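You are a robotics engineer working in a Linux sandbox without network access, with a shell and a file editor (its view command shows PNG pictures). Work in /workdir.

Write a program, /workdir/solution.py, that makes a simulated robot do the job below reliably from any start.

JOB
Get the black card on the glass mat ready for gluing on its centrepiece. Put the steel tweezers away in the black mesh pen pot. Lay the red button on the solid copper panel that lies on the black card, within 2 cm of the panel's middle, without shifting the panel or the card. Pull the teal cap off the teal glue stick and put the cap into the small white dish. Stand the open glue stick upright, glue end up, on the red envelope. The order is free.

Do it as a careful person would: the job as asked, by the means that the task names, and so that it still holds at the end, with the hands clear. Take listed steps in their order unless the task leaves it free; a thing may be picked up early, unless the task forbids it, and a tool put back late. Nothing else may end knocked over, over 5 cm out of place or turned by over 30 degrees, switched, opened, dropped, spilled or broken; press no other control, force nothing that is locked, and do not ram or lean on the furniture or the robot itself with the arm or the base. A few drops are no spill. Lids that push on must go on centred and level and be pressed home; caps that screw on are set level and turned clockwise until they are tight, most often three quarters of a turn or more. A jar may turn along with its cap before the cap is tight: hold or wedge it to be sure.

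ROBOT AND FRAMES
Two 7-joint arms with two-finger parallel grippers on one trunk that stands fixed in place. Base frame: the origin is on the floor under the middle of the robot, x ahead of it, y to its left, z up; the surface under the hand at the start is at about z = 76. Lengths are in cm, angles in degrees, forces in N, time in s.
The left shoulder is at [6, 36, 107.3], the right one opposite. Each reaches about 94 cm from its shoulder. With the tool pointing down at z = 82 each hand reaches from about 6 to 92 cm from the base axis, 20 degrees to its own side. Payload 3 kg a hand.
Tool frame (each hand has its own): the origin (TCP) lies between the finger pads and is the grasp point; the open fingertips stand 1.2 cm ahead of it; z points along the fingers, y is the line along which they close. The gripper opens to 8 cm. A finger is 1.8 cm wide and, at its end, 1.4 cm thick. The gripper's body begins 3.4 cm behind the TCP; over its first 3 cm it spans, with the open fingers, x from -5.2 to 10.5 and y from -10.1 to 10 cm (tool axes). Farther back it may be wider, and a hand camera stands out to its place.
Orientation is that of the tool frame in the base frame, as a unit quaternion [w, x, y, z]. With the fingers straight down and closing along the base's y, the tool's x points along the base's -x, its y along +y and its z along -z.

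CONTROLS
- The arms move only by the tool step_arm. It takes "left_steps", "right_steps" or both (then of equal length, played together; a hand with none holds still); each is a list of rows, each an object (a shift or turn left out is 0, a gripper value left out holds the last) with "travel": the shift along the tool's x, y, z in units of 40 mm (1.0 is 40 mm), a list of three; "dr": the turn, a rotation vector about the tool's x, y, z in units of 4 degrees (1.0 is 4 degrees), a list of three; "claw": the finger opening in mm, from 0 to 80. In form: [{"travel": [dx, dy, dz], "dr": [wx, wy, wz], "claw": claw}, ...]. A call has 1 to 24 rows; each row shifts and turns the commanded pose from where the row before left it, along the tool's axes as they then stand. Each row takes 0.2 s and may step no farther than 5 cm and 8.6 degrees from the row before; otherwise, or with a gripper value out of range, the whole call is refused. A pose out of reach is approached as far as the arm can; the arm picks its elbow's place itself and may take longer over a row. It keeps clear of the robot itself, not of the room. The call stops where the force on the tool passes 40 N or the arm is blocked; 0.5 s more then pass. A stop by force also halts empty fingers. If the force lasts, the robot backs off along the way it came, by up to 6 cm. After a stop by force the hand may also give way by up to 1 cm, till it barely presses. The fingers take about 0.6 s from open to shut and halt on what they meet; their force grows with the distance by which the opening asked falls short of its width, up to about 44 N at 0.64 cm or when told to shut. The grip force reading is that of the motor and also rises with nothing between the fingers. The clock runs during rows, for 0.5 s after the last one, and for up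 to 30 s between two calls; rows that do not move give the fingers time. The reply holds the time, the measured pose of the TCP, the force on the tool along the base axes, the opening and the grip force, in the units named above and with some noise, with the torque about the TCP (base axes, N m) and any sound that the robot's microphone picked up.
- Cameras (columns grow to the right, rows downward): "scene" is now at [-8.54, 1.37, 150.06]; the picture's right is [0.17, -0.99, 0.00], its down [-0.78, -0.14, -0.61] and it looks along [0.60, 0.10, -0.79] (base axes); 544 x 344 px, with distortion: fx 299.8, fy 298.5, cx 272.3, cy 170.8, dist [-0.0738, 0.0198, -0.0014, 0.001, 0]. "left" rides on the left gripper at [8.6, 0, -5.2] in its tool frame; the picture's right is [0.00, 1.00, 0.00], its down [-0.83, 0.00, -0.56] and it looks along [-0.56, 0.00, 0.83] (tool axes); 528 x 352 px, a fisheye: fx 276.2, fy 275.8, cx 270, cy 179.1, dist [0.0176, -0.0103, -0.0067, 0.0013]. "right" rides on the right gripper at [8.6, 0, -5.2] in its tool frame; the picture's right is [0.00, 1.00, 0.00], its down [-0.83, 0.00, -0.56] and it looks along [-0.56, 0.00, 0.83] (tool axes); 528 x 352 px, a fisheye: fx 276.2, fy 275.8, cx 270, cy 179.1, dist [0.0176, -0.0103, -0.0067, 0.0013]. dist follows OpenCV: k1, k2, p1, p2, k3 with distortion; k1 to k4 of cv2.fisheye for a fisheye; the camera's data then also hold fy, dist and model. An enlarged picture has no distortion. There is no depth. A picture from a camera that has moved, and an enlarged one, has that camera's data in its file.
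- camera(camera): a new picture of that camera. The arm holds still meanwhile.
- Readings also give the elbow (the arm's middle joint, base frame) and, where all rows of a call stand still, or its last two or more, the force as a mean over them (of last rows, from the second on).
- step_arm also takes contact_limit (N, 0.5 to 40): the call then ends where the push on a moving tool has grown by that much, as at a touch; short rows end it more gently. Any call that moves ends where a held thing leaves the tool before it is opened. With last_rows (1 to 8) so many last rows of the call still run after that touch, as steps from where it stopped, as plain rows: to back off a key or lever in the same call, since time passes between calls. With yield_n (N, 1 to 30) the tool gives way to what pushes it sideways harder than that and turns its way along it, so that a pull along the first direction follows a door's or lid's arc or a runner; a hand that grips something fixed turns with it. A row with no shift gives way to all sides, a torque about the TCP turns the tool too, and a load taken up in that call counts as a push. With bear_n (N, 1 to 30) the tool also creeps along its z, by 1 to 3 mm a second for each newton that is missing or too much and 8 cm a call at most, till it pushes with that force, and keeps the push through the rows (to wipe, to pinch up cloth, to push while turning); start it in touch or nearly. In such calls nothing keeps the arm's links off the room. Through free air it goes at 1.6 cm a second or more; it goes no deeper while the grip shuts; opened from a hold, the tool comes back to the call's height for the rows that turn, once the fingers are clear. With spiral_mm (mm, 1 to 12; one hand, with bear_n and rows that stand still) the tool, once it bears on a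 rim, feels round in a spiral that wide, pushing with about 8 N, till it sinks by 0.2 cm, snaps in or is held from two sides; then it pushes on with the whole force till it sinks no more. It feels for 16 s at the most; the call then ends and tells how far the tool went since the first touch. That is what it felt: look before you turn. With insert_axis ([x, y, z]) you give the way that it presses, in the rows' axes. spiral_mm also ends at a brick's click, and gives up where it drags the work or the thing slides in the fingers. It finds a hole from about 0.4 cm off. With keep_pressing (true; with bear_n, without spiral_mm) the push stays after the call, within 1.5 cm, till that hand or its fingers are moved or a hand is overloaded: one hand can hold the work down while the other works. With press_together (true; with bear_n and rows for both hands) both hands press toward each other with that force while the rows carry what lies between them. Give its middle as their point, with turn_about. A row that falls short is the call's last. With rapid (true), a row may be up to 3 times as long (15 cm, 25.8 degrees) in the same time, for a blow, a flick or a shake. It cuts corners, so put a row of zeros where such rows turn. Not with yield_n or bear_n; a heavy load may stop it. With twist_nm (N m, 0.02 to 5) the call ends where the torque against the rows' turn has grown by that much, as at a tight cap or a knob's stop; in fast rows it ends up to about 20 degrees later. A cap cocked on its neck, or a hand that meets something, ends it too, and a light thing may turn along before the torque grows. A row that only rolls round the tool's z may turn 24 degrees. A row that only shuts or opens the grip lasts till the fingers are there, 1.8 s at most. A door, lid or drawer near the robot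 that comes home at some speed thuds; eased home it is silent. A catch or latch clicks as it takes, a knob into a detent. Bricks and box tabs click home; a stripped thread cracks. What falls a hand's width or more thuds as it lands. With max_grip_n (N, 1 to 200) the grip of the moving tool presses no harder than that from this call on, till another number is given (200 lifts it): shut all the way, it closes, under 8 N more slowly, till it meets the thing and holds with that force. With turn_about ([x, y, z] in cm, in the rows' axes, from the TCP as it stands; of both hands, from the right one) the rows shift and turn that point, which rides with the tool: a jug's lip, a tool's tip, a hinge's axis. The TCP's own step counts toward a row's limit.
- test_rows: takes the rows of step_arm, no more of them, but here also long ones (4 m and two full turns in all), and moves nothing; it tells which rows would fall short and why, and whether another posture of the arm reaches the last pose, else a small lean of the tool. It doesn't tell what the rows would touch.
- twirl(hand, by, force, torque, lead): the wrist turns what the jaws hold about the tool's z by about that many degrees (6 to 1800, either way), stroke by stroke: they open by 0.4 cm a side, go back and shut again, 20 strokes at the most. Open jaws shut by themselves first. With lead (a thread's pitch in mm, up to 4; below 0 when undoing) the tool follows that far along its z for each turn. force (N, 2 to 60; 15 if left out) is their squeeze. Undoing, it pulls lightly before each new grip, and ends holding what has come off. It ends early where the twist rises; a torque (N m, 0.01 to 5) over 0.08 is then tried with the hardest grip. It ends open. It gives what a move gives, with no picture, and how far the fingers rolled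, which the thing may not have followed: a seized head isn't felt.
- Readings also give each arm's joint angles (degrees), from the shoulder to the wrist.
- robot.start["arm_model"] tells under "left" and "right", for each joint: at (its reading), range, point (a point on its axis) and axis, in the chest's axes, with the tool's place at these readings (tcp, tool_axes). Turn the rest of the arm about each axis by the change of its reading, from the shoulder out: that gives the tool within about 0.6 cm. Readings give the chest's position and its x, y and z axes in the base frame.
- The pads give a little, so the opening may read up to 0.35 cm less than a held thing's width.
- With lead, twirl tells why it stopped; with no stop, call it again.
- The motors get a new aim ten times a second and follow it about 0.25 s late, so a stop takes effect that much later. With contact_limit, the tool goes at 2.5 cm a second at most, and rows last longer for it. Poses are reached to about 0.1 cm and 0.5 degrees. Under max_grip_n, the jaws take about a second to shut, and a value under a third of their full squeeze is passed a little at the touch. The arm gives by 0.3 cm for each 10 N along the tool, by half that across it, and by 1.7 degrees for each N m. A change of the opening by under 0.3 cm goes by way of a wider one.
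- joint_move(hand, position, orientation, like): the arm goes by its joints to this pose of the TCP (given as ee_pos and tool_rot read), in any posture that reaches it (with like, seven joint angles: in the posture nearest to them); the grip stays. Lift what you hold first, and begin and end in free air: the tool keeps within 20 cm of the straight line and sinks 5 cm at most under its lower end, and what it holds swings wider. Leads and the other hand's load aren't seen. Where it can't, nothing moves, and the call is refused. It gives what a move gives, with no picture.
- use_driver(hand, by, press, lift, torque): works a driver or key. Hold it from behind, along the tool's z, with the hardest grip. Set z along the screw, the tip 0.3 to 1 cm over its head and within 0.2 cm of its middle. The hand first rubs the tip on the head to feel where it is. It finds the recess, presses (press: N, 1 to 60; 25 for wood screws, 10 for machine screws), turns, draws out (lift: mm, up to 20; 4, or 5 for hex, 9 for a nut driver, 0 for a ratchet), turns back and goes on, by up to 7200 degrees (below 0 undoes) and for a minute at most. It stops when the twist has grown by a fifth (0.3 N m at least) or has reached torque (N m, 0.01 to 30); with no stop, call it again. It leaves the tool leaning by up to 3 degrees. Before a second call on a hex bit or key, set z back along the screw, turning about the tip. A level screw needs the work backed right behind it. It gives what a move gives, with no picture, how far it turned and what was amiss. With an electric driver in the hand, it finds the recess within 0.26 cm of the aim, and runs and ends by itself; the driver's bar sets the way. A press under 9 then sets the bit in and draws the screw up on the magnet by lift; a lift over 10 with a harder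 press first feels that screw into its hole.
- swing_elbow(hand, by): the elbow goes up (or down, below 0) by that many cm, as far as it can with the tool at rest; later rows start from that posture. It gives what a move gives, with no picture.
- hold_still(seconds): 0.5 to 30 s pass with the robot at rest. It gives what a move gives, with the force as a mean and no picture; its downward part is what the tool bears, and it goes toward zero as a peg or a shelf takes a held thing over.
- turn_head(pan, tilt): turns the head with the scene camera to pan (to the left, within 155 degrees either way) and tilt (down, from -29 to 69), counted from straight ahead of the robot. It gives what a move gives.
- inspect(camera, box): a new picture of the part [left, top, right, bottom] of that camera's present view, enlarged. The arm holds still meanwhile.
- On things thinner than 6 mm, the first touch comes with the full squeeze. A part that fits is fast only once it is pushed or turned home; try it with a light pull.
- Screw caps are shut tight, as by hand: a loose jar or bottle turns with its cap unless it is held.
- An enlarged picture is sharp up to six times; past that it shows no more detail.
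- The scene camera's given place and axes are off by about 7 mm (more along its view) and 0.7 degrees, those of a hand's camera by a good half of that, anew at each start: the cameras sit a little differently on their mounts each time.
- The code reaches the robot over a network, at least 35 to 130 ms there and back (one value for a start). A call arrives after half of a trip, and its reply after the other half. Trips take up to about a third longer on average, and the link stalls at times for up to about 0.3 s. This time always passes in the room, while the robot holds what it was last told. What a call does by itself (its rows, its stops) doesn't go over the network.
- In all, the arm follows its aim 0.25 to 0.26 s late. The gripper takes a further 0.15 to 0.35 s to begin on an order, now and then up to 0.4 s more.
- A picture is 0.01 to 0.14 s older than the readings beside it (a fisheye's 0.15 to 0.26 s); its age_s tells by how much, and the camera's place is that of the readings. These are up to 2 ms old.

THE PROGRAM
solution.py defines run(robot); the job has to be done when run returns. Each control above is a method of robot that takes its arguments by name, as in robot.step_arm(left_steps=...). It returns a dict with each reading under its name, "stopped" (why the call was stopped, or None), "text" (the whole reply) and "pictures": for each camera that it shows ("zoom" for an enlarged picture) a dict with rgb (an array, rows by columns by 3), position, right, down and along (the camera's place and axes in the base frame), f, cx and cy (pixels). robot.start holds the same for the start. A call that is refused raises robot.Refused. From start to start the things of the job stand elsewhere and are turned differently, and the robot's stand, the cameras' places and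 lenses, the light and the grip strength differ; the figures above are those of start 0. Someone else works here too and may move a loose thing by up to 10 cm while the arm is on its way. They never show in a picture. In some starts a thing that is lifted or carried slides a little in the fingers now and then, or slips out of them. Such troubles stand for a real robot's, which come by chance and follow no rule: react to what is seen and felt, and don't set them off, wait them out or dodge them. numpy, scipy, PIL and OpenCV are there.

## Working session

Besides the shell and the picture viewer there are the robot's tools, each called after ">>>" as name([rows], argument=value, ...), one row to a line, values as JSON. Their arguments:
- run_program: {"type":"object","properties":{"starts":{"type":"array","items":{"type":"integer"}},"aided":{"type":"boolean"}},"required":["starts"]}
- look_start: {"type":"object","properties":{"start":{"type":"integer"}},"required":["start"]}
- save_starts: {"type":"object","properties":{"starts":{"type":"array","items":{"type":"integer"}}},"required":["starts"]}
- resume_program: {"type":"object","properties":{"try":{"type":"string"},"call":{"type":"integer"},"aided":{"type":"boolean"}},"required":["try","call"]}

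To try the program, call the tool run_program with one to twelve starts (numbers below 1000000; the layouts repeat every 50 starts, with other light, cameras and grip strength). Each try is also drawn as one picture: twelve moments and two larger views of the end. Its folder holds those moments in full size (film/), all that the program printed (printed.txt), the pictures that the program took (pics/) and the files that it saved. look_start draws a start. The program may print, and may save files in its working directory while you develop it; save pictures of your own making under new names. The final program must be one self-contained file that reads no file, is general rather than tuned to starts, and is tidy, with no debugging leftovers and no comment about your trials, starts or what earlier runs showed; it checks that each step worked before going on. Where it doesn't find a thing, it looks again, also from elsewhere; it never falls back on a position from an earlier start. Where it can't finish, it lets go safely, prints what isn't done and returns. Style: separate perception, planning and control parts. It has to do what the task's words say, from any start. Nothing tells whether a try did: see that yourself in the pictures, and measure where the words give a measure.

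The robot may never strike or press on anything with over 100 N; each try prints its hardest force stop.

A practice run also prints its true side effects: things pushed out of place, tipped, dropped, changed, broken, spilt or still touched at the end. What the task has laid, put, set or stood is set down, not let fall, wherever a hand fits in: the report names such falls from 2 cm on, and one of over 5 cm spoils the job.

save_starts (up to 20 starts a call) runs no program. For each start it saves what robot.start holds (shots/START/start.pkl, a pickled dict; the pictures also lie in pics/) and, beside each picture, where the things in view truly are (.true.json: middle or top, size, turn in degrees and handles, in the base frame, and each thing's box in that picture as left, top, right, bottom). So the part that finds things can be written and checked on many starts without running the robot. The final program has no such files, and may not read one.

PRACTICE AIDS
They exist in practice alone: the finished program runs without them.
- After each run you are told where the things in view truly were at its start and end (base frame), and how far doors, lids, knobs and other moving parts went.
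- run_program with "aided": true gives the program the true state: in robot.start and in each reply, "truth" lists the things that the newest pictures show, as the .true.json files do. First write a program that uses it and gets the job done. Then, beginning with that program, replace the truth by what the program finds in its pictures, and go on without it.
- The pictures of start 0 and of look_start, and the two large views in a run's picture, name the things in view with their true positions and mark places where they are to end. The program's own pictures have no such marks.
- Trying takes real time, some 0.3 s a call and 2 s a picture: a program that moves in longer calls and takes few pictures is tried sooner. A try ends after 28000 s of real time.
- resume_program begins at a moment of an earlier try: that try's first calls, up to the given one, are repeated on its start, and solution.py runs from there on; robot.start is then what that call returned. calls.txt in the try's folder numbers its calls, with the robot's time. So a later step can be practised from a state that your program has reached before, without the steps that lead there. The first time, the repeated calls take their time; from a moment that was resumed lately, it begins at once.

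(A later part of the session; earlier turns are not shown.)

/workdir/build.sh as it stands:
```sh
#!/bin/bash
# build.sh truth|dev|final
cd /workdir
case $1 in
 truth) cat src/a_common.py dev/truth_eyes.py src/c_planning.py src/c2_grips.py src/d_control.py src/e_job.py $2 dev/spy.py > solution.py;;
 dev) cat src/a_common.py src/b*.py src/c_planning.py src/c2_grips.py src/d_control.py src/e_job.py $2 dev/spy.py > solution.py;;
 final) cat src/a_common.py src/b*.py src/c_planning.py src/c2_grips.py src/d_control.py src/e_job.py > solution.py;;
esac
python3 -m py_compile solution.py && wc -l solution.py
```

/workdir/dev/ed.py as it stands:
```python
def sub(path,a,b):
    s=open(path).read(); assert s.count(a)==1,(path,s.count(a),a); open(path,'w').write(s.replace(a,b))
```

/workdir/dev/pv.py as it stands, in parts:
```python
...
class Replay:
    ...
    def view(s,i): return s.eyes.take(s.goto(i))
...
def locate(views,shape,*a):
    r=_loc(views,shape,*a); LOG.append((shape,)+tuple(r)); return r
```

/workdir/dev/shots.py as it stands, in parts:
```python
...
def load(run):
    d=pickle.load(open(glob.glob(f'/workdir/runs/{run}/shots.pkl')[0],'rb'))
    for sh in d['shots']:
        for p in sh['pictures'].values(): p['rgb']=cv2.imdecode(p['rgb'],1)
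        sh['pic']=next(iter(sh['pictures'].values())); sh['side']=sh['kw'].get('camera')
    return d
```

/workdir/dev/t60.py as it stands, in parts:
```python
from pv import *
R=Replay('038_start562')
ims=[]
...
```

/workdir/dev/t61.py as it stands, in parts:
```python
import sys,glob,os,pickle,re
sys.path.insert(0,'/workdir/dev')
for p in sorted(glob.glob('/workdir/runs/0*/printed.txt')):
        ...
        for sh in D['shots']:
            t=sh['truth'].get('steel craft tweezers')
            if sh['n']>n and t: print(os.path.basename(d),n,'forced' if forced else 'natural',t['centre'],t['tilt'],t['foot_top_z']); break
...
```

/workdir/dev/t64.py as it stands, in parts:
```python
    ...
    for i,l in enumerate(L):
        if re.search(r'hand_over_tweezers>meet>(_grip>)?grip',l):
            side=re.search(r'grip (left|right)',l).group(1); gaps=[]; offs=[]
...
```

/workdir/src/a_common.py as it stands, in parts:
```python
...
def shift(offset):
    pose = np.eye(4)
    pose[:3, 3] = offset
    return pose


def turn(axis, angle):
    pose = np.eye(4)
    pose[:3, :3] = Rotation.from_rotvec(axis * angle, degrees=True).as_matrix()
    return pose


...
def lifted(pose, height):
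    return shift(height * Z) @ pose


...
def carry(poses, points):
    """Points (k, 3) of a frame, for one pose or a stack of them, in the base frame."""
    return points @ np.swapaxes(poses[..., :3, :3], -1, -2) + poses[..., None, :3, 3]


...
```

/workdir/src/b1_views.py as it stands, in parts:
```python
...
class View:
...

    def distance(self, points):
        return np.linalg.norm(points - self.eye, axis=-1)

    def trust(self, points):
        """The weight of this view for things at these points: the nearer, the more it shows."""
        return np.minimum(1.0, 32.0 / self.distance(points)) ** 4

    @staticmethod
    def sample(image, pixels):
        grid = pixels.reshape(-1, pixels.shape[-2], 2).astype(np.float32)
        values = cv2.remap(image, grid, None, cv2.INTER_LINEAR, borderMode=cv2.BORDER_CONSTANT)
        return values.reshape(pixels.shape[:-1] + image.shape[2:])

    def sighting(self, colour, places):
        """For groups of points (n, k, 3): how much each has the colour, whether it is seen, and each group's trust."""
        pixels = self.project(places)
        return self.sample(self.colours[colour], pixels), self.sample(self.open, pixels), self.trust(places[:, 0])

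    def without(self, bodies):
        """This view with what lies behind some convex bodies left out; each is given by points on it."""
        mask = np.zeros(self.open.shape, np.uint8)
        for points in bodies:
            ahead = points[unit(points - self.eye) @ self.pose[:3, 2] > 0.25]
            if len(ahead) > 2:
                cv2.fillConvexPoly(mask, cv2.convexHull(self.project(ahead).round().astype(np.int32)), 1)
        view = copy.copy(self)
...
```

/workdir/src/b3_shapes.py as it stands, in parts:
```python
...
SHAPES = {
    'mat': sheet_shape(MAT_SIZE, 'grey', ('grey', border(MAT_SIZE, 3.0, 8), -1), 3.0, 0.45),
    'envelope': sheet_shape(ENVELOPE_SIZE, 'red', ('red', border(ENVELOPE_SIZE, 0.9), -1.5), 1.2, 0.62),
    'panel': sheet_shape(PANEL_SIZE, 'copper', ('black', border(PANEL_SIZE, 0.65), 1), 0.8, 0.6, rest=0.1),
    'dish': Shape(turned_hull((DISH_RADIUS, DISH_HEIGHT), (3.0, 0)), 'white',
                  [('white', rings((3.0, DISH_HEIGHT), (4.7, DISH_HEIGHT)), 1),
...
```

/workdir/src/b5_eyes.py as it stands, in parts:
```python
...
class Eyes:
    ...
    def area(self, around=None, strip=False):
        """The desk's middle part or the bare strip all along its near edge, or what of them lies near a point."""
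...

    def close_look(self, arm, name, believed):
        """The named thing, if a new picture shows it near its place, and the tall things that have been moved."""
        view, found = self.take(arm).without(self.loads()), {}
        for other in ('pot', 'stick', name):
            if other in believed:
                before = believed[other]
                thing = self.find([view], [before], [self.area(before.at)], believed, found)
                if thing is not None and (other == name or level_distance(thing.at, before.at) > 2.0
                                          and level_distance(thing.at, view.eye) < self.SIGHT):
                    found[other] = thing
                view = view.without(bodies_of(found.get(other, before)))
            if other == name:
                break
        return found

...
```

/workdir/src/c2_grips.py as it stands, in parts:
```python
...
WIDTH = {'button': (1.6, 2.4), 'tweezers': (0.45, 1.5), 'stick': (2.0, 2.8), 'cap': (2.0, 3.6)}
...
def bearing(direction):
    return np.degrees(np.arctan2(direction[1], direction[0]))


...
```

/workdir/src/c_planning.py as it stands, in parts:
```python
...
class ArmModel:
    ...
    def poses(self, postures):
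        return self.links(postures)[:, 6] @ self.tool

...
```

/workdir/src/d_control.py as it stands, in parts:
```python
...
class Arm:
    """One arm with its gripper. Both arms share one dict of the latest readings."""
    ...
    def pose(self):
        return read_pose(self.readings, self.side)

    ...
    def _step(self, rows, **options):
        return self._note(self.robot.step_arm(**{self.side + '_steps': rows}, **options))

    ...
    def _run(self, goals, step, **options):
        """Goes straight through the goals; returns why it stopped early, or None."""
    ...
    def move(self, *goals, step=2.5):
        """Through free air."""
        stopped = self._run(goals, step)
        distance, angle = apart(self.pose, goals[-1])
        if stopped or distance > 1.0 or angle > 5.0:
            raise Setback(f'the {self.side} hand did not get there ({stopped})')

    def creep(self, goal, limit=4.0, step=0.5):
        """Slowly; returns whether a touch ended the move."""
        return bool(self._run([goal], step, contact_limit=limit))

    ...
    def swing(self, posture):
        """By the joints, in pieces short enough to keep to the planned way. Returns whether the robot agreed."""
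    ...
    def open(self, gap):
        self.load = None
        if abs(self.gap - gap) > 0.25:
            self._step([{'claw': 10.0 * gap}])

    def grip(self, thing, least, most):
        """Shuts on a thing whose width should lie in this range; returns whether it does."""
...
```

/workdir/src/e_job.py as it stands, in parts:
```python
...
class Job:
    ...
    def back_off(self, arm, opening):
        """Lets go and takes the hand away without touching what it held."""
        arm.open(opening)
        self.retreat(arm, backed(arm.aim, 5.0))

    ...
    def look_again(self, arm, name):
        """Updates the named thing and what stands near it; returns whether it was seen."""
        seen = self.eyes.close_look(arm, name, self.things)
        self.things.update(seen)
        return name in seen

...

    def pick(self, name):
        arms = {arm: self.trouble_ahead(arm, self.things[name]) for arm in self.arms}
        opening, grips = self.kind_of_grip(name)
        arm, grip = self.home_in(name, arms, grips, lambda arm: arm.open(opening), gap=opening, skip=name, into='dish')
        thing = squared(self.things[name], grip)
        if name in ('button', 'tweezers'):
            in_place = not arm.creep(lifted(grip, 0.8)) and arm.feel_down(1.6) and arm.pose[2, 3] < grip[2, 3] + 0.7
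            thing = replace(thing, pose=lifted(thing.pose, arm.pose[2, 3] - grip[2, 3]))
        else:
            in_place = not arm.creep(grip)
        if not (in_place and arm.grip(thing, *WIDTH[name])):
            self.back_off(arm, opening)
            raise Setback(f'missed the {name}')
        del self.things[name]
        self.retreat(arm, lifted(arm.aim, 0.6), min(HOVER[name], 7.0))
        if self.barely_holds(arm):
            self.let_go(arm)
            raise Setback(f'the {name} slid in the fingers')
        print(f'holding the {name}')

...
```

```bash
cd /workdir && cat > dev/t65.py <<'E'
from pv import *
def edge_shape():
    flat=SHAPES['tweezers']; roll=turn(X,90)
    plates=[(c,carry(roll,p),w) for c,p,w in flat.patches if w>0]
    around=[(c,p*[1,k,1]+Z*dz,w) for (c,p,w),k,dz in zip([q for q in flat.patches if q[2]<0],(1.0,1.0),(0,0))]
    hull=carry(roll,flat.hull)
    return replace(flat,hull=hull,patches=plates+around,rest=shift(0.65*Z))
E_=edge_shape()
def test(run,ns,group=False):
    R=Replay(run); out=[]
    for i,sh in enumerate(R.shots):
        t=sh['truth'].get('steel craft tweezers')
        if sh['n'] in ns and t:
            v=[R.view(i)]; area=R.eyes.area(np.array(t['centre']))
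            s=f"{sh['n']} "
            for shape in (SHAPES['tweezers'],E_):
                p,l=locate(v,shape,area,R.eyes.level)
                s+=f" | {l:.2f} "+('' if p is None else f"{(p[:2,3]-t['centre'][:2]).round(1)} {(bearing(p[:3,0])-t['yaw'])%360:.0f}")
            print(s)
test('038_start562',[53,55,77,125,128,232,257,281,305,355])
E
dev/py dev/t65.py
```

```text
53  | 0.73 [0.  0.1] 181 | 0.67 [ 0.2 -0.2] 179
55  | 0.73 [0.  0.1] 180 | 0.63 [-0.2 -0.8] 178
77  | 0.62 [1.4 0.8] 180 | 0.68 [0.4 0.2] 178
125  | 0.46 [1.5 1.1] 180 | 0.47 [1.7 1.2] 175
128  | 0.65 [1.5 0.9] 180 | 0.69 [0.4 0.3] 179
232  | 0.43 [2.2 2.1] 176 | 0.49 [-0.5 -0.1] 354
257  | 0.46 [ 0.1 -0.1] 357 | 0.50 [-0.2  0.3] 354
281  | 0.42 [ 0.1 -0.2] 357 | 0.47 [0.  0.4] 354
305  | 0.41 [ 0.5 -0.2] 1 | 0.43 [ 0.7 -0. ] 2
355  | 0.43 [1.2 0.9] 178 | 0.45 [-0.3  0.2] 353
```

```bash
cd /workdir && cp -r src src_bak_0700 && cat > /tmp/e1.py <<'E'
import sys; sys.path.insert(0,'/workdir/dev')
from ed import sub
sub('src/b5_eyes.py','''    def close_look(self, arm, name, believed):
        """The named thing, if a new picture shows it near its place, and the tall things that have been moved."""
''','''    def close_look(self, arm, name, believed, leniency):
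        """The named thing, if a new picture shows it near its place, and the tall things that have been moved.

        leniency: by how much the named thing's fit may fall short.
        """
''')
sub('src/b5_eyes.py','''[self.area(before.at)], believed, found)
''','''[self.area(before.at)], believed, found, -leniency * (other == name))
''')
sub('src/e_job.py','''        seen = self.eyes.close_look(arm, name, self.things)
''','''        seen = self.eyes.close_look(arm, name, self.things, min(0.07 * self.setbacks, 0.2))
''')
sub('src/e_job.py','''        if not (in_place and arm.grip(thing, *WIDTH[name])):
            self.back_off(arm, opening)
''','''        if not (in_place and arm.grip(thing, *WIDTH[name])):
            if in_place and name == 'tweezers':
                self.tip_over(arm, opening)
            self.back_off(arm, opening)
''')
sub('src/e_job.py','''    def pick(self, name):
''','''    @staticmethod
    def tip_over(arm, opening):
        """Tweezers that feel too thin stand on edge; a finger's push at their top lays them flat."""
        arm.open(opening)
        start = lifted(arm.aim, 0.8)
        arm.move(start)
        arm.creep(start @ shift((opening / 2 + 1.0) * Y))
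        arm.move(start)

    def pick(self, name):
''')
E
python3 /tmp/e1.py; cat > dev/only_tw.py <<'E'

# ---- dev: only the tweezers
_ww=Job.wants_work
Job.wants_work=lambda s,name: name=='tweezers' and _ww(s,name)
E
./build.sh dev dev/only_tw.py
```

```text
2193 solution.py
```

>>> resume_program(try="038_start562", call=75, aided=true)

```text
start 562: the program ran to its end; ended at 702 s after 171 calls; force stops 0; side effects: glue bottle/cap was pushed out of place; picture: runs/040_start562/film.png
truly, at the start (base frame, cm): steel craft tweezers middle [71.6, -12.2, 76.8], turned -122.0 degrees; pen pot middle [22.0, 1.0, 80.9], turned 75.0 degrees; button middle [22.5, 8.7, 76.2], turned 98.0 degrees; copper spacer panel middle [53.7, 9.5, 76.6], turned -93.0 degrees; glue stick middle [40.0, -18.0, 80.3], turned -90.0 degrees; small dish middle [55.2, -12.8, 77.7], turned -55.0 degrees; red envelope middle [36.9, 18.7, 76.0], turned -96.0 degrees; glue stick cap middle [40.0, -18.0, 84.1], turned -90.0 degrees; black card panel middle [53.7, 9.7, 76.5], turned -94.0 degrees; clear glue cap middle [67.7, 21.1, 78.1], turned -90.0 degrees; glass craft mat middle [64.1, 9.7, 76.2], turned -90.0 degrees; yellow gel pen cap middle [23.4, 4.3, 86.8], turned 75.0 degrees; copper art deco frame middle [54.6, -0.4, 76.5], turned -95.0 degrees; red gel pen cap middle [22.4, 4.6, 86.7], turned 75.0 degrees; copper tree base middle [73.0, 16.0, 76.6], turned -63.0 degrees; white background panel middle [56.5, -30.0, 76.0], turned -92.0 degrees
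truly, at the end (base frame, cm): steel craft tweezers middle [66.5, 18.7, 77.2], turned 19.0 degrees; pen pot middle [22.0, 1.0, 80.9], turned 75.0 degrees; button middle [53.8, 9.5, 76.8], turned 10.0 degrees; copper spacer panel middle [53.7, 9.5, 76.6], turned -93.0 degrees; glue stick middle [40.0, -18.0, 80.3], turned -90.0 degrees; small dish middle [55.2, -12.8, 77.7], turned -55.0 degrees; red envelope middle [36.9, 18.7, 76.0], turned -96.0 degrees; craft glue bottle middle [37.7, -62.0, 77.5], turned -90.0 degrees; cream card base middle [52.5, -45.5, 76.0], turned -88.0 degrees; white insert paper middle [54.0, -65.5, 76.0]; sliding press bed middle [64.4, 60.0, 81.3], slid to 0.0 (shut 0.0, open 17.0); ruler middle [46.5, 82.0, 76.1], turned -89.0 degrees; press crank middle [72.0, 56.8, 85.1], turned to 0.0 degrees (shut 0.0, open 360.0); glue stick cap middle [40.0, -18.0, 84.1], turned -90.0 degrees; white background panel middle [56.5, -30.0, 76.0], turned -92.0 degrees; red mounting card middle [60.0, 76.5, 76.0], turned -96.0 degrees
truly, parts that move: sliding press bed slides from 0 (shut) to 170 (open) mm: 0 at the start, 0 to 0 on the way, 0 at the end; press crank turns from 0 (shut) to 360 (open) degrees: 0 at the start, 0 to 0 on the way, 0 at the end; tweezer leg turns from 0 (shut) to 4 (open) degrees: -0 at the start, -0 to 0.2 on the way, -0 at the end
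 changed on the way to the tweezers; planning anew
[112] setback: could not get lined up with the tweezers
[114] ~~ look: tweezers seen [67.83 19.42 76.78] true [66.5, 18.7, 77.2]; tweezers turn off [-0.99 -0.1   0.  ] yaw 19.0
[116] things have changed on the way to the tweezers; planning anew
[119] ~~ look: tweezers seen [67.65 19.34 76.78] true [66.5, 18.7, 77.2]; tweezers turn off [-0.99 -0.14  0.  ] yaw 19.0
[119] things have changed on the way to the tweezers; planning anew
[121] ~~ look: tweezers seen [67.86 19.37 76.78] true [66.5, 18.7, 77.2]; tweezers turn off [-0.99 -0.12  0.  ] yaw 19.0
[123] things have changed on the way to the tweezers; planning anew
[126] ~~ look: tweezers seen [67.73 19.2  76.78] true [66.5, 18.7, 77.2]; tweezers turn off [-0.99 -0.16  0.  ] yaw 19.0
[126] things have changed on the way to the tweezers; planning anew
[128] ~~ look: tweezers seen [67.84 19.4  76.78] true [66.5, 18.7, 77.2]; tweezers turn off [-0.99 -0.11  0.  ] yaw 19.0
[130] things have changed on the way to the tweezers; planning anew
[131] setback: could not get lined up with the tweezers
[133] ~~ look: tweezers seen [67.96 19.32 76.78] true [66.5, 18.7, 77.2]; tweezers turn off [-0.99 -0.12  0.  ] yaw 19.0
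[133] things have changed on the way to the tweezers; planning anew
[135] ~~ look: tweezers seen [67.82 19.44 76.78] true [66.5, 18.7, 77.2]; tweezers turn off [-1.  -0.1  0. ] yaw 19.0
[137] things have changed on the way to the tweezers; planning anew
[140] ~~ look: tweezers seen [67.43 19.1  76.78] true [66.5, 18.7, 77.2]; tweezers turn off [-0.99 -0.16  0.  ] yaw 19.0
[140] things have changed on the way to the tweezers; planning anew
[142] ~~ look: tweezers seen [67.34 19.27 76.78] true [66.5, 18.7, 77.2]; tweezers turn off [-0.99 -0.14  0.  ] yaw 19.0
[144] things have changed on the way to the tweezers; planning anew
[147] ~~ look: tweezers seen [67.81 19.31 76.78] true [66.5, 18.7, 77.2]; tweezers turn off [-0.99 -0.12  0.  ] yaw 19.0
[147] things have changed on the way to the tweezers; planning anew
[147] setback: could not get lined up with the tweezers
[149] ~~ look: tweezers seen [68.32 19.56 76.78] true [66.5, 18.7, 77.2]; tweezers turn off [-1.   -0.08  0.  ] yaw 19.0
[151] setback: touched something on the way to the tweezers
[171] done: the button on the middle of the copper panel
[171] NOT done: the tweezers in the pen pot
[171] NOT done: the open glue stick upright on the envelope
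[171] NOT done: the cap in the dish
[171] cpu 243.5
```

```bash
cd /workdir && head -22 runs/040_start562/printed.txt | cut -c1-200; grep -v locate runs/040_start562/calls.log | sed -n '20,75p' | grep -E "step_arm|camera" | cut -c1-220 | head -40
```

```text
[26] setback: the tweezers is not in sight
[50] setback: the tweezers is not in sight
[74] setback: the tweezers is not in sight
[98] ~~ look: tweezers seen [67.68 19.31 76.78] true [66.5, 18.7, 77.2]; tweezers turn off [-0.99 -0.15  0.  ] yaw 19.0
[98] things have changed on the way to the tweezers; planning anew
[100] ~~ look: tweezers seen [67.88 19.46 76.78] true [66.5, 18.7, 77.2]; tweezers turn off [-0.99 -0.1   0.  ] yaw 19.0
[102] things have changed on the way to the tweezers; planning anew
[105] ~~ look: tweezers seen [67.42 19.13 76.78] true [66.5, 18.7, 77.2]; tweezers turn off [-0.98 -0.17  0.  ] yaw 19.0
[105] things have changed on the way to the tweezers; planning anew
[107] ~~ look: tweezers seen [67.73 19.4  76.78] true [66.5, 18.7, 77.2]; tweezers turn off [-0.99 -0.11  0.  ] yaw 19.0
[109] things have changed on the way to the tweezers; planning anew
[112] ~~ look: tweezers seen [67.83 19.3  76.78] true [66.5, 18.7, 77.2]; tweezers turn off [-0.99 -0.13  0.  ] yaw 19.0
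[112] things have changed on the way to the tweezers; planning anew
[112] setback: could not get lined up with the tweezers
[114] ~~ look: tweezers seen [67.83 19.42 76.78] true [66.5, 18.7, 77.2]; tweezers turn off [-0.99 -0.1   0.  ] yaw 19.0
[116] things have changed on the way to the tweezers; planning anew
[119] ~~ look: tweezers seen [67.65 19.34 76.78] true [66.5, 18.7, 77.2]; tweezers turn off [-0.99 -0.14  0.  ] yaw 19.0
[119] things have changed on the way to the tweezers; planning anew
[121] ~~ look: tweezers seen [67.86 19.37 76.78] true [66.5, 18.7, 77.2]; tweezers turn off [-0.99 -0.12  0.  ] yaw 19.0
[123] things have changed on the way to the tweezers; planning anew
[126] ~~ look: tweezers seen [67.73 19.2  76.78] true [66.5, 18.7, 77.2]; tweezers turn off [-0.99 -0.16  0.  ] yaw 19.0
[126] things have changed on the way to the tweezers; planning anew
21 t=213.4 camera work>survey>tour>take
22 t=245.2 step_arm work>pick>home_in>open left [35.99, 53.99, 99.99] gap 3.41 F [0.6, -0.5, -1.0] J [-24, -30, -7, 160, -5, 50, -27]  
26 t=253.3 camera home_in>look_again>close_look>take
27 t=256.3 step_arm work>survey>tour>open left [66.54, 18.56, 91.7] gap 8.0 F [-0.3, -0.1, 0.4] J [6, 25, 11, 109, -6, 47, -144]  
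29 t=260.9 camera work>survey>tour>take
31 t=263.0 camera work>survey>tour>take
34 t=269.3 camera work>survey>tour>take
38 t=278.2 camera work>survey>tour>take
40 t=281.4 camera work>survey>tour>take
42 t=283.4 camera work>survey>tour>take
45 t=289.7 camera work>survey>tour>take
46 t=321.2 step_arm work>pick>home_in>open left [35.99, 54.01, 100.02] gap 3.42 F [-0.1, -0.9, 0.9] J [-24, -30, -7, 159, -5, 51, -27]  
50 t=329.5 camera home_in>look_again>close_look>take
51 t=332.1 step_arm work>survey>tour>open left [66.76, 18.57, 91.69] gap 7.98 F [0.5, 0.0, -0.2] J [6, 25, 11, 108, -6, 47, -143]  
53 t=336.7 camera work>survey>tour>take
55 t=338.8 camera work>survey>tour>take
58 t=345.1 camera work>survey>tour>take
62 t=354.8 camera work>survey>tour>take
64 t=357.9 camera work>survey>tour>take
66 t=359.9 camera work>survey>tour>take
69 t=366.2 camera work>survey>tour>take
70 t=397.9 step_arm work>pick>home_in>open left [35.96, 54.01, 99.99] gap 3.44 F [0.0, 0.1, -0.2] J [-24, -30, -8, 160, -5, 50, -27]  
74 t=406.2 camera home_in>look_again>close_look>take
75 t=409.0 step_arm work>survey>tour>open left [66.69, 18.62, 91.67] gap 7.99 F [-0.3, -1.1, -0.4] J [4, 25, 12, 108, -7, 47, -143]  
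```

```bash
cd /workdir && ls runs/038_start562; sed -n '66,76p' runs/038_start562/calls.txt | cut -c1-400; echo; grep -v locate runs/038_start551/calls.log | sed -n '64,71p' | cut -c1-260;  grep -v locate runs/031_start276/calls.log | sed -n '65,72p' | cut -c1-260
```

```text
cal.pkl
calls.log
calls.txt
film
film.png
pics
printed.txt
shots.pkl
solution.py
66 159.1 s camera
67 161.2 s step_arm
68 163.7 s step_arm
69 164.9 s step_arm
70 165.9 s step_arm
71 167.7 s step_arm
72 171.4 s joint_move
73 173.6 s joint_move
74 178.9 s step_arm
75 180.3 s step_arm
76 182.2 s joint_move

64 t=161.1 step_arm carry_on>hand_over_tweezers>meet>creep left [35.95, 3.5, 89.83] gap 3.37 F [-0.9, -0.7, 0.7] J [29, -2, 16, 153, 94, 27, 49]  
65 t=162.3 step_arm hand_over_tweezers>meet>_grip>grip left [35.94, 3.5, 89.84] gap 0.88 F [0.2, 0.0, 0.0] J [29, -2, 16, 153, 94, 27, 49]  
66 t=163.6 step_arm _carry>carry_on>hand_over_tweezers>open right [35.93, -0.86, 85.92] gap 3.06 F [-0.3, 0.4, -0.3] J [-14, 16, 57, 147, 112, 26, -158]  
67 t=165.6 step_arm _carry>carry_on>hand_over_tweezers>move right [36.02, -7.73, 91.65] gap 3.06 F [-0.2, -0.4, -0.1] J [-21, -14, 56, 159, 100, 50, -139]  
68 t=168.6 joint_move swing>travel><genexpr>>swing right [41.99, -30.28, 95.56] gap 3.06 F [-0.2, -0.3, -0.1] J [-21, -22, 22, 160, 47, 50, -83]  
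69 t=170.8 joint_move swing>travel><genexpr>>swing right [36.03, -53.98, 100.0] gap 3.06 F [0.2, -0.5, -0.6] J [-24, -30, -7, 160, -5, 50, -27]  
70 t=174.7 step_arm put_in_place>home_in>go_to>move left [40.19, 2.03, 101.6] gap 0.0 F [-0.3, -0.7, -0.4] J [25, -7, 11, 137, 41, 55, 34] stopped in row 16 (left hand): the held thing left the tool; the commanded pose is now the measured one thud
71 t=176.3 step_arm work>survey>tour>open left [40.17, 2.03, 101.63] gap 8.01 F [-0.2, 0.5, -0.2] J [25, -7, 11, 137, 41, 55, 34]  
65 t=150.8 joint_move swing>travel><genexpr>>swing right [50.32, -36.01, 97.11] gap 2.96 F [-0.7, 0.8, 0.8] J [-28, -11, 27, 146, 11, 44, -56]  
66 t=152.5 joint_move swing>travel><genexpr>>swing right [36.03, -53.94, 100.01] gap 2.96 F [-0.1, -1.4, -0.5] J [-24, -30, -7, 160, -5, 50, -27]  
67 t=154.6 joint_move swing>travel><genexpr>>swing left [51.95, 4.61, 97.54] gap 0.9 F [-0.7, -0.8, 0.1] J [11, 7, 12, 134, 85, 52, 47]  
68 t=156.1 joint_move swing>travel><genexpr>>swing left [38.05, 4.85, 99.34] gap 0.9 F [0.2, 0.2, -0.4] J [15, -10, 14, 147, 65, 59, 17]  
69 t=157.4 joint_move swing>travel><genexpr>>swing left [34.14, -0.2, 101.12] gap 0.9 F [-0.3, 0.1, -0.2] J [20, -9, 20, 140, 45, 61, -9]  
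70 t=158.8 joint_move swing>travel><genexpr>>swing left [31.16, -4.86, 101.97] gap 0.9 F [-0.8, 0.7, 0.4] J [26, -7, 26, 133, 25, 59, -35]  
71 t=160.8 joint_move swing>travel><genexpr>>swing left [34.09, -20.78, 101.96] gap 0.01 F [-0.2, -0.9, -0.5] J [42, 19, 24, 103, -9, 60, -51] stopped (left hand): the held thing left the tool; the commanded pose is now the measured one thud, thud, thud
72 t=162.2 step_arm work>survey>tour>open left [34.08, -20.79, 101.95] gap 7.99 F [-0.2, -0.3, 0.6] J [42, 19, 24, 103, -9, 60, -51]  
```

View /workdir/runs/040_start562/film.png

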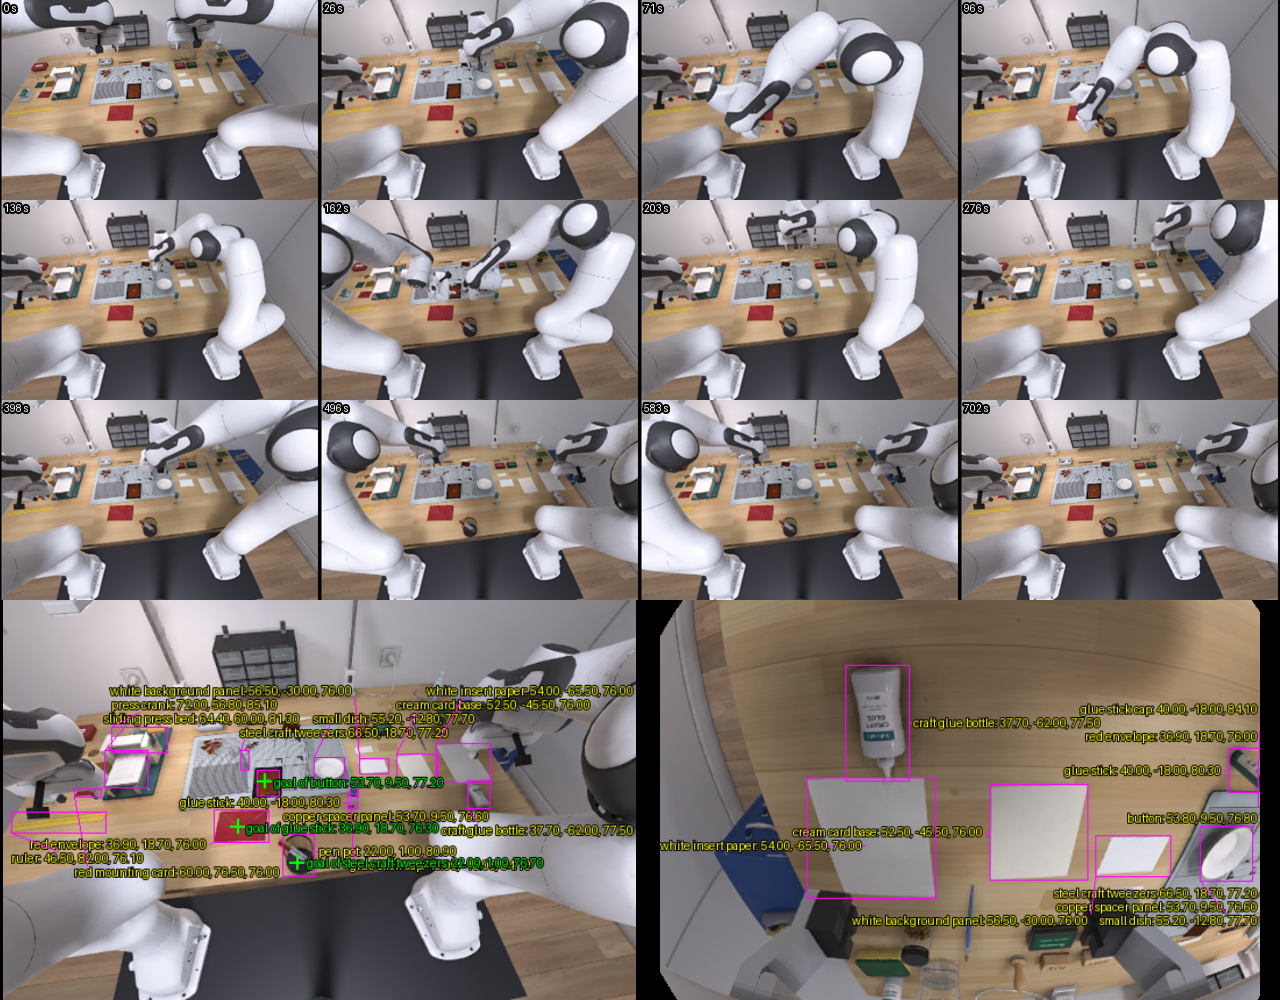

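```bash
cd /workdir && cat > dev/mk_replay.py <<'E'
# mk_replay.py run first last force : a solution that repeats calls first..last roughly, gripping with that force
import sys,re
run,a,b,force=sys.argv[1],int(sys.argv[2]),int(sys.argv[3]),float(sys.argv[4])
steps=[]
for l in open(f'/workdir/runs/{run}/calls.log'):
    m=re.match(r'(\d+) t=([\d.]+) (\w+) (\S+) (left|right) (\[.*?\]) gap ([\d.-]+) F \[.*?\] J (\[.*?\])',l)
    if m and a<=int(m.group(1))<=b: steps.append((float(m.group(2)),m.group(3),m.group(4).split('>')[-1],m.group(5),eval(m.group(6)),float(m.group(7)),eval(m.group(8))))
import pickle
am=pickle.load(open(f'/workdir/runs/{run}/shots.pkl','rb'))['arm_model']
src=''.join(open('/workdir/src/'+f).read() for f in ('a_common.py','c_planning.py','d_control.py'))
src+=f'''
STEPS={steps}
def run(robot):
    rd=dict(robot.start)
    robot.start['arm_model']={am!r}
    arms={{s:Arm(robot,s,rd) for s in ('left','right')}}
    for t,kind,what,side,pos,gap,J in STEPS:
        arm=arms[side]; pose=arm.model.poses(np.array([J],float))[0]; pose[:3,3]=pos
        if what=='grip': r=arm._step([{{'claw':0.0}}],max_grip_n={force})
        elif what=='open': r=arm._step([{{'claw':10*gap}}])
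        elif kind=='joint_move':
            try: r=arm.swing(np.array(J,float))
            except Setback as e: r=e
        else: r=arm._run([pose],2.5)
        print(t,rd['time_s'],what,side,rd[side+'_ee_pos'],rd[side+'_finger_gap'],rd[side+'_gripper_force'],r,arm.heard)
    for i in range(3):
        r=robot.hold_still(seconds=1.0); print(r['left_finger_gap'],r['right_finger_gap'],r.get('heard'))
'''
open('/workdir/solution.py','w').write(src)
E
python3 dev/mk_replay.py 038_start562 69 74 200 && tail -22 solution.py | cut -c1-200 | head -5
```

```text
    def held(self):
        """The held thing, in the base frame."""
        return replace(self.load, pose=self.pose @ self.load.pose)
```

>>> resume_program(try="038_start562", call=68, aided=true)

```text
start 562: the program ran to its end; ended at 181 s after 9 calls; force stops 0; side effects: tweezers is still touched; tweezers leg is still touched; picture: runs/041_start562/film.png
truly, at the start (base frame, cm): steel craft tweezers middle [71.6, -12.2, 76.8], turned -122.0 degrees; pen pot middle [22.0, 1.0, 80.9], turned 75.0 degrees; button middle [22.5, 8.7, 76.2], turned 98.0 degrees; copper spacer panel middle [53.7, 9.5, 76.6], turned -93.0 degrees; glue stick middle [40.0, -18.0, 80.3], turned -90.0 degrees; small dish middle [55.2, -12.8, 77.7], turned -55.0 degrees; red envelope middle [36.9, 18.7, 76.0], turned -96.0 degrees; glue stick cap middle [40.0, -18.0, 84.1], turned -90.0 degrees; black card panel middle [53.7, 9.7, 76.5], turned -94.0 degrees; clear glue cap middle [67.7, 21.1, 78.1], turned -90.0 degrees; glass craft mat middle [64.1, 9.7, 76.2], turned -90.0 degrees; yellow gel pen cap middle [23.4, 4.3, 86.8], turned 75.0 degrees; copper art deco frame middle [54.6, -0.4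, 76.5], turned -95.0 degrees; red gel pen cap middle [22.4, 4.6, 86.7], turned 75.0 degrees; copper tree base middle [73.0, 16.0, 76.6], turned -63.0 degrees; white background panel middle [56.5, -30.0, 76.0], turned -92.0 degrees
truly, at the end (base frame, cm): steel craft tweezers middle [30.2, 0.8, 97.4], turned -142.0 degrees; pen pot middle [22.0, 1.0, 80.9], turned 75.0 degrees; button middle [53.8, 9.5, 76.8], turned 10.0 degrees; copper spacer panel middle [53.7, 9.5, 76.6], turned -93.0 degrees; glue stick middle [40.0, -18.0, 80.3], turned -90.0 degrees; small dish middle [55.2, -12.8, 77.7], turned -55.0 degrees; red envelope middle [36.9, 18.7, 76.0], turned -96.0 degrees; tweezer leg middle [30.1, 1.1, 97.8], turned to -0.0 degrees (shut 0.0, open 4.0); yellow gel pen cap middle [23.4, 4.3, 86.8], turned 75.0 degrees; red gel pen cap middle [22.4, 4.6, 86.7], turned 75.0 degrees; yellow gel pen middle [22.7, 1.6, 82.3], turned 75.0 degrees; red gel pen middle [21.7, 1.8, 82.3], turned 75.0 degrees; craft glue bottle middle [37.7, -62.0, 77.5], turned -90.0 degrees; glue stick cap middle [40.0, -18.0, 84.1], turned -90.0 degrees; cream card base middle [52.5, -45.5, 76.0], turned -88.0 degrees; white insert paper middle [54.0, -65.5, 76.0]
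truly, parts that move: sliding press bed slides from 0 (shut) to 170 (open) mm: 0 at the start, 0 to 0 on the way, 0 at the end; press crank turns from 0 (shut) to 360 (open) degrees: 0 at the start, 0 to 0 on the way, 0 at the end; tweezer leg turns from 0 (shut) to 4 (open) degrees: -0 at the start, -0 to 0.2 on the way, -0 at the end
164.9 165.5 grip left [43.86, 4.42, 87.94] 0.89 25.2 None 
165.9 166.5 open right [43.89, -0.33, 86.32] 2.97 0.0 None 
167.7 167.9 move right [44.14, -5.2, 93.94] 2.97 0.1 None 
171.4 170.2 swing right [55.79, -35.63, 96.59] 2.97 0.1 True 
173.6 172.4 swing right [35.63, -53.66, 99.5] 2.97 0.0 True 
178.9 176.0 move left [32.5, 2.65, 101.61] 0.89 25.3 None 
0.89 2.97 None
0.89 2.97 None
0.89 2.97 None
```

```bash
cd /workdir && cat > dev/mk2.py <<'E'
import sys,subprocess
subprocess.run(['python3','dev/mk_replay.py',sys.argv[1],sys.argv[2],sys.argv[2],'200'])
s=open('solution.py').read()
s=s.replace("else: r=arm._run([pose],2.5)",f"""else:
            start=arm.aim; up=lifted(start,pose[2,3]-start[2,3])
            r=arm._run([up,pose,shift((-9,-1,0))@pose],2.5,max_grip_n={sys.argv[3]})""")
open('solution.py','w').write(s)
E
python3 dev/mk2.py 038_start562 74 200
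```

```text
(no output)
```

>>> resume_program(try="038_start562", call=73)

```text
start 562: the program ran to its end; ended at 186 s after 5 calls; force stops 0; side effects: tweezers is still touched; tweezers leg is still touched; picture: runs/042_start562/film.png
truly, at the start (base frame, cm): steel craft tweezers middle [71.6, -12.2, 76.8], turned -122.0 degrees; pen pot middle [22.0, 1.0, 80.9], turned 75.0 degrees; button middle [22.5, 8.7, 76.2], turned 98.0 degrees; copper spacer panel middle [53.7, 9.5, 76.6], turned -93.0 degrees; glue stick middle [40.0, -18.0, 80.3], turned -90.0 degrees; small dish middle [55.2, -12.8, 77.7], turned -55.0 degrees; red envelope middle [36.9, 18.7, 76.0], turned -96.0 degrees; glue stick cap middle [40.0, -18.0, 84.1], turned -90.0 degrees; black card panel middle [53.7, 9.7, 76.5], turned -94.0 degrees; clear glue cap middle [67.7, 21.1, 78.1], turned -90.0 degrees; glass craft mat middle [64.1, 9.7, 76.2], turned -90.0 degrees; yellow gel pen cap middle [23.4, 4.3, 86.8], turned 75.0 degrees; copper art deco frame middle [54.6, -0.4, 76.5], turned -95.0 degrees; red gel pen cap middle [22.4, 4.6, 86.7], turned 75.0 degrees; copper tree base middle [73.0, 16.0, 76.6], turned -63.0 degrees; white background panel middle [56.5, -30.0, 76.0], turned -92.0 degrees
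truly, at the end (base frame, cm): steel craft tweezers middle [21.0, 0.1, 97.6], turned -145.0 degrees; pen pot middle [22.0, 1.0, 80.9], turned 75.0 degrees; button middle [53.8, 9.5, 76.8], turned 10.0 degrees; copper spacer panel middle [53.7, 9.5, 76.6], turned -93.0 degrees; glue stick middle [40.0, -18.0, 80.3], turned -90.0 degrees; small dish middle [55.2, -12.8, 77.7], turned -55.0 degrees; red envelope middle [36.9, 18.7, 76.0], turned -96.0 degrees; tweezer leg middle [20.9, 0.3, 98.0], turned to -0.0 degrees (shut 0.0, open 4.0); yellow gel pen cap middle [23.4, 4.3, 86.8], turned 75.0 degrees; red gel pen cap middle [22.4, 4.6, 86.7], turned 75.0 degrees; yellow gel pen middle [22.7, 1.6, 82.3], turned 75.0 degrees; red gel pen middle [21.7, 1.8, 82.3], turned 75.0 degrees; craft glue bottle middle [37.7, -62.0, 77.5], turned -90.0 degrees; cream card base middle [52.5, -45.5, 76.0], turned -88.0 degrees; glue stick cap middle [40.0, -18.0, 84.1], turned -90.0 degrees; white insert paper middle [54.0, -65.5, 76.0]
truly, parts that move: tweezer leg turns from 0 (shut) to 4 (open) degrees: 0.1 at the start, -0 to 0.1 on the way, -0 at the end
178.9 180.7 move left [23.45, 1.84, 101.71] 0.89 24.7 None 
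0.89 2.94 None
0.89 2.94 None
0.89 2.94 None
```

```bash
cd /workdir && for r in 013_start6:108 013_start7:163 016_start16:101 016_start17:92 033_start402:96 033_start417:97 033_start419:105 033_start424:104 033_start426:96; do d=${r%:*}; n=${r#*:}; grep -E "^\[$((n-2))\]|^\[$((n-1))\]|^\[$n\]" runs/$d/printed.txt | grep '!!' | tr '\n' ' '; grep -E "^$((n-3)) " runs/$d/calls.log | cut -c1-130; done
```

```text
105 t=251.3 joint_move travel><genexpr>>_swing>swing left [35.39, -7.08, 102.01] gap 0.89 F [0.2, 0.1, 0.2] J [28, -1, 27, 128, 1,
160 t=396.4 joint_move travel><genexpr>>_swing>swing right [35.99, -53.97, 100.0] gap 2.98 F [0.8, -0.2, -0.6] J [-24, -30, -7, 16
98 t=235.9 step_arm work>pick>retreat>move right [71.62, -7.2, 85.27] gap 1.14 F [-0.3, 0.4, -0.3] J [18, 45, 8, 85, -7, 51, -30] 
89 t=230.6 step_arm _run_code>work>pick>grip right [86.77, -12.1, 78.03] gap 1.16 F [0.3, 0.2, 0.4] J [8, 74, 12, 49, 12, 40, -57]
[94] !! forced slip of tweezers  [63.  -3.8 85.1] 93 t=241.4 step_arm work>pick>retreat>move right [71.6, -7.31, 85.44] gap 1.15 F [-0.3, 0.5, 0.4] J [16, 45, 9, 85, -8, 51, -30]  
[95] !! forced slip of tweezers  [ 86.6 -12.3  84.4] 94 t=233.7 step_arm _run_code>work>pick>grip right [86.8, -11.94, 78.03] gap 1.16 F [0.4, 0.4, 1.0] J [9, 74, 11, 49, 13, 40, -56]
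[103] !! forced slip of tweezers  [ 30.8 -23.6  97. ] 102 t=254.9 joint_move travel><genexpr>>_swing>swing left [38.54, -17.72, 100.94] gap 0.9 F [-0.7, 0.2, 0.1] J [33, 17, 20, 111, 4
[102] !! forced slip of tweezers  [ 43.6 -10.6  97. ] 101 t=243.4 joint_move travel><genexpr>>_swing>swing left [51.92, 4.41, 97.73] gap 0.9 F [-1.1, 0.6, -0.3] J [12, 7, 12, 134, 85, 
[94] !! forced slip of tweezers  [75.7 -9.9 83.1] 93 t=235.1 step_arm _run_code>work>pick>grip right [75.74, -9.9, 77.72] gap 1.19 F [-0.1, 0.8, 0.4] J [16, 58, 7, 73, -8, 50, -34]
```

```bash
cd /workdir && cat > dev/tw_slip.py <<'E'

# ---- dev: ends at the tweezers' first fall, or once they are put away
class _End(Exception): pass
_ns,_sd,_g0=Job.note_slip,Job.set_down,Arm.grip
def _note(s,thing):
    if thing.name=='tweezers': print('!! fell from',thing.at); s.robot.hold_still(seconds=3.0); raise _End
    _ns(s,thing)
def _set(s,arm,pose):
    n=arm.load.name; _sd(s,arm,pose)
    if n=='tweezers': raise _End
Job.note_slip,Job.set_down=_note,_set
_w=Job.work
def _work(s):
    try: _w(s)
    except _End: pass
Job.work=_work; Job.finish=lambda s:None
E
./build.sh dev dev/tw_slip.py
```

```text
2205 solution.py
```

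>>> run_program(starts=[551,562,276], aided=true)

```text
start 551: the program ran to its end; ended at 192 s after 80 calls; force stops 0; side effects: none; picture: runs/043_start551/film.png
truly, at the start (base frame, cm): steel craft tweezers middle [81.6, -17.2, 76.8], turned -122.0 degrees; pen pot middle [48.3, 1.8, 80.9], turned 177.0 degrees; button middle [28.9, 9.5, 76.2], turned -86.0 degrees; copper spacer panel middle [63.7, 4.5, 76.6], turned -93.0 degrees; glue stick middle [50.0, -23.0, 80.3], turned -90.0 degrees; small dish middle [66.1, -20.1, 77.7], turned -33.0 degrees; red envelope middle [43.0, 22.7, 76.0], turned 15.0 degrees; glue stick cap middle [50.0, -23.0, 84.1], turned -90.0 degrees; white background panel middle [66.5, -35.0, 76.0], turned -92.0 degrees; cream greeting label middle [75.5, -33.5, 76.0], turned -87.0 degrees; cream card base middle [62.5, -50.5, 76.0], turned -88.0 degrees; kraft gift tag middle [75.5, -43.5, 76.0], turned -94.0 degrees; red ink pad lid middle [85.0, -34.0, 77.4], turned -90.0 degrees; red gel pen cap middle [44.7, 1.4, 86.7], turned 177.0 degrees; copper art deco frame middle [64.6, -5.4, 76.5], turned -95.0 degrees; tweezer leg middle [81.8, -16.8, 77.1], turned to -0.0 degrees (shut 0.0, open 4.0)
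truly, at the end (base frame, cm): steel craft tweezers middle [49.6, 0.7, 81.6], turned -130.0 degrees; pen pot middle [48.3, 1.8, 80.9], turned 177.0 degrees; button middle [63.7, 4.4, 76.8], turned -115.0 degrees; copper spacer panel middle [63.7, 4.5, 76.6], turned -93.0 degrees; glue stick middle [50.0, -23.0, 80.3], turned -90.0 degrees; small dish middle [66.1, -20.1, 77.7], turned -33.0 degrees; red envelope middle [43.0, 22.7, 76.0], turned 15.0 degrees; red gel pen cap middle [44.7, 1.5, 86.7], turned 179.0 degrees; yellow gel pen cap middle [44.8, 2.5, 86.7], turned 177.0 degrees; tweezer leg middle [49.7, 1.1, 81.8], turned to -0.0 degrees (shut 0.0, open 4.0); red gel pen middle [47.5, 1.4, 82.2], turned 179.0 degrees; yellow gel pen middle [47.6, 2.4, 82.2], turned 177.0 degrees; glue stick cap middle [50.0, -23.0, 84.1], turned -90.0 degrees; craft glue bottle middle [47.7, -67.0, 77.5], turned -90.0 degrees; black card panel middle [63.7, 4.7, 76.5], turned -94.0 degrees; copper art deco frame middle [64.6, -5.4, 76.5], turned -95.0 degrees
truly, parts that move: tweezer leg turns from 0 (shut) to 4 (open) degrees: -0 at the start, -0 to -0 on the way, -0 at the end; sliding press bed slides from 0 (shut) to 170 (open) mm: 0 at the start, 0 to 0 on the way, 0 at the end
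[30] holding the button
[41] set the button down
[53] holding the tweezers
[59] ~~ tweezers in right off [-0.64 -0.03  0.12] tilt 29
[60] ~~ tweezers in right off [-0.64 -0.03  0.12] tilt 29
[80] set the tweezers down
[80] cpu 63.3

start 562: the program ran to its end; ended at 186 s after 81 calls; force stops 0; side effects: none; picture: runs/043_start562/film.png
truly, at the start (base frame, cm): steel craft tweezers middle [71.6, -12.2, 76.8], turned -122.0 degrees; pen pot middle [22.0, 1.0, 80.9], turned 75.0 degrees; button middle [22.5, 8.7, 76.2], turned 98.0 degrees; copper spacer panel middle [53.7, 9.5, 76.6], turned -93.0 degrees; glue stick middle [40.0, -18.0, 80.3], turned -90.0 degrees; small dish middle [55.2, -12.8, 77.7], turned -55.0 degrees; red envelope middle [36.9, 18.7, 76.0], turned -96.0 degrees; glue stick cap middle [40.0, -18.0, 84.1], turned -90.0 degrees; black card panel middle [53.7, 9.7, 76.5], turned -94.0 degrees; clear glue cap middle [67.7, 21.1, 78.1], turned -90.0 degrees; glass craft mat middle [64.1, 9.7, 76.2], turned -90.0 degrees; yellow gel pen cap middle [23.4, 4.3, 86.8], turned 75.0 degrees; copper art deco frame middle [54.6, -0.4, 76.5], turned -95.0 degrees; red gel pen cap middle [22.4, 4.6, 86.7], turned 75.0 degrees; copper tree base middle [73.0, 16.0, 76.6], turned -63.0 degrees; white background panel middle [56.5, -30.0, 76.0], turned -92.0 degrees
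truly, at the end (base frame, cm): steel craft tweezers middle [22.6, -0.4, 81.5], turned 27.0 degrees; pen pot middle [22.0, 1.0, 80.9], turned 75.0 degrees; button middle [53.2, 9.6, 76.8], turned -12.0 degrees; copper spacer panel middle [53.6, 9.5, 76.6], turned -93.0 degrees; glue stick middle [40.0, -18.0, 80.3], turned -90.0 degrees; small dish middle [55.2, -12.8, 77.7], turned -55.0 degrees; red envelope middle [36.9, 18.7, 76.0], turned -96.0 degrees; yellow gel pen cap middle [23.4, 4.4, 86.8], turned 74.0 degrees; red gel pen cap middle [22.4, 4.6, 86.7], turned 75.0 degrees; tweezer leg middle [22.5, -0.3, 82.0], turned to -0.0 degrees (shut 0.0, open 4.0); yellow gel pen middle [22.6, 1.6, 82.3], turned 74.0 degrees; red gel pen middle [21.7, 1.8, 82.2], turned 75.0 degrees; craft glue bottle middle [37.7, -62.0, 77.5], turned -90.0 degrees; glue stick cap middle [40.0, -18.0, 84.1], turned -90.0 degrees; cream card base middle [52.5, -45.5, 76.0], turned -88.0 degrees; white insert paper middle [54.0, -65.5, 76.0]
truly, parts that move: sliding press bed slides from 0 (shut) to 170 (open) mm: 0 at the start, 0 to 0 on the way, 0 at the end; press crank turns from 0 (shut) to 360 (open) degrees: 0 at the start, 0 to 0 on the way, 0 at the end; tweezer leg turns from 0 (shut) to 4 (open) degrees: -0 at the start, -0 to 0.2 on the way, -0 at the end
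[32] holding the button
[42] set the button down
[54] holding the tweezers
[71] things have changed on the way to the pot; planning anew
[81] set the tweezers down
[81] cpu 51.9

start 276: the program ran to its end; ended at 179 s after 81 calls; force stops 0; side effects: none; picture: runs/043_start276/film.png
truly, at the start (base frame, cm): steel craft tweezers middle [76.6, -7.1, 76.8], turned -122.0 degrees; pen pot middle [31.9, -20.1, 80.9], turned 56.0 degrees; button middle [36.3, 12.0, 76.2], turned -126.0 degrees; copper spacer panel middle [58.7, 14.5, 76.6], turned -93.0 degrees; glue stick middle [45.0, -13.0, 80.3], turned -90.0 degrees; small dish middle [59.8, -8.8, 77.7], turned -175.0 degrees; red envelope middle [39.8, 33.3, 76.0], turned -103.0 degrees; glue stick cap middle [45.0, -13.0, 84.1], turned -90.0 degrees; yellow gel pen cap middle [34.3, -17.4, 86.8], turned 56.0 degrees; red gel pen cap middle [33.4, -16.8, 86.7], turned 56.0 degrees; clear glue cap middle [72.7, 26.1, 78.1], turned -90.0 degrees; black card panel middle [58.7, 14.7, 76.5], turned -94.0 degrees; yellow gel pen middle [32.8, -19.8, 82.3], turned 56.0 degrees; red gel pen middle [31.8, -19.2, 82.3], turned 56.0 degrees; glass craft mat middle [69.1, 14.7, 76.2], turned -90.0 degrees; copper tree base middle [78.0, 21.0, 76.6], turned -63.0 degrees
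truly, at the end (base frame, cm): steel craft tweezers middle [32.1, -21.6, 81.5], turned 7.0 degrees; pen pot middle [31.9, -20.1, 80.9], turned 56.0 degrees; button middle [58.7, 14.7, 76.8], turned 174.0 degrees; copper spacer panel middle [58.7, 14.5, 76.6], turned -93.0 degrees; glue stick middle [45.0, -13.0, 80.3], turned -90.0 degrees; small dish middle [59.8, -8.8, 77.7], turned -175.0 degrees; red envelope middle [39.8, 33.3, 76.0], turned -103.0 degrees; yellow gel pen cap middle [34.2, -17.3, 86.7], turned 48.0 degrees; red gel pen cap middle [33.4, -16.8, 86.7], turned 54.0 degrees; tweezer leg middle [31.7, -21.4, 81.8], turned to -0.0 degrees (shut 0.0, open 4.0); yellow gel pen middle [32.6, -19.7, 82.2], turned 48.0 degrees; red gel pen middle [31.8, -19.2, 82.2], turned 54.0 degrees; glue stick cap middle [45.0, -13.0, 84.1], turned -90.0 degrees; craft glue bottle middle [42.7, -57.0, 77.5], turned -90.0 degrees; white insert paper middle [59.0, -60.5, 76.0]; cream card base middle [57.5, -40.5, 76.0], turned -88.0 degrees
truly, parts that move: sliding press bed slides from 0 (shut) to 170 (open) mm: 0 at the start, 0 to 0 on the way, 0 at the end; tweezer leg turns from 0 (shut) to 4 (open) degrees: -0 at the start, -0 to 0.1 on the way, -0 at the end
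[30] holding the button
[40] set the button down
[52] holding the tweezers
[81] set the tweezers down
[81] cpu 54.9
```

```bash
cd /workdir && cat > dev/mk3.py <<'E'
# endurance test of the handle grip
import sys,subprocess
subprocess.run(['python3','dev/mk_replay.py',sys.argv[1],sys.argv[2],sys.argv[2],'200'])
s=open('solution.py').read()
s=s.replace("else: r=arm._run([pose],2.5)",f"""else:
            start=arm.aim; up=lifted(start,pose[2,3]-start[2,3])
            for lap in range(25):
                r=arm._run([up,pose],2.5,max_grip_n={sys.argv[3]}) or arm._run([up,start],2.5)
                if r or arm.gap<0.5: break
            print('laps',lap)""")
open('solution.py','w').write(s)
E
python3 dev/mk3.py 038_start562 74 200
```

```text
(no output)
```

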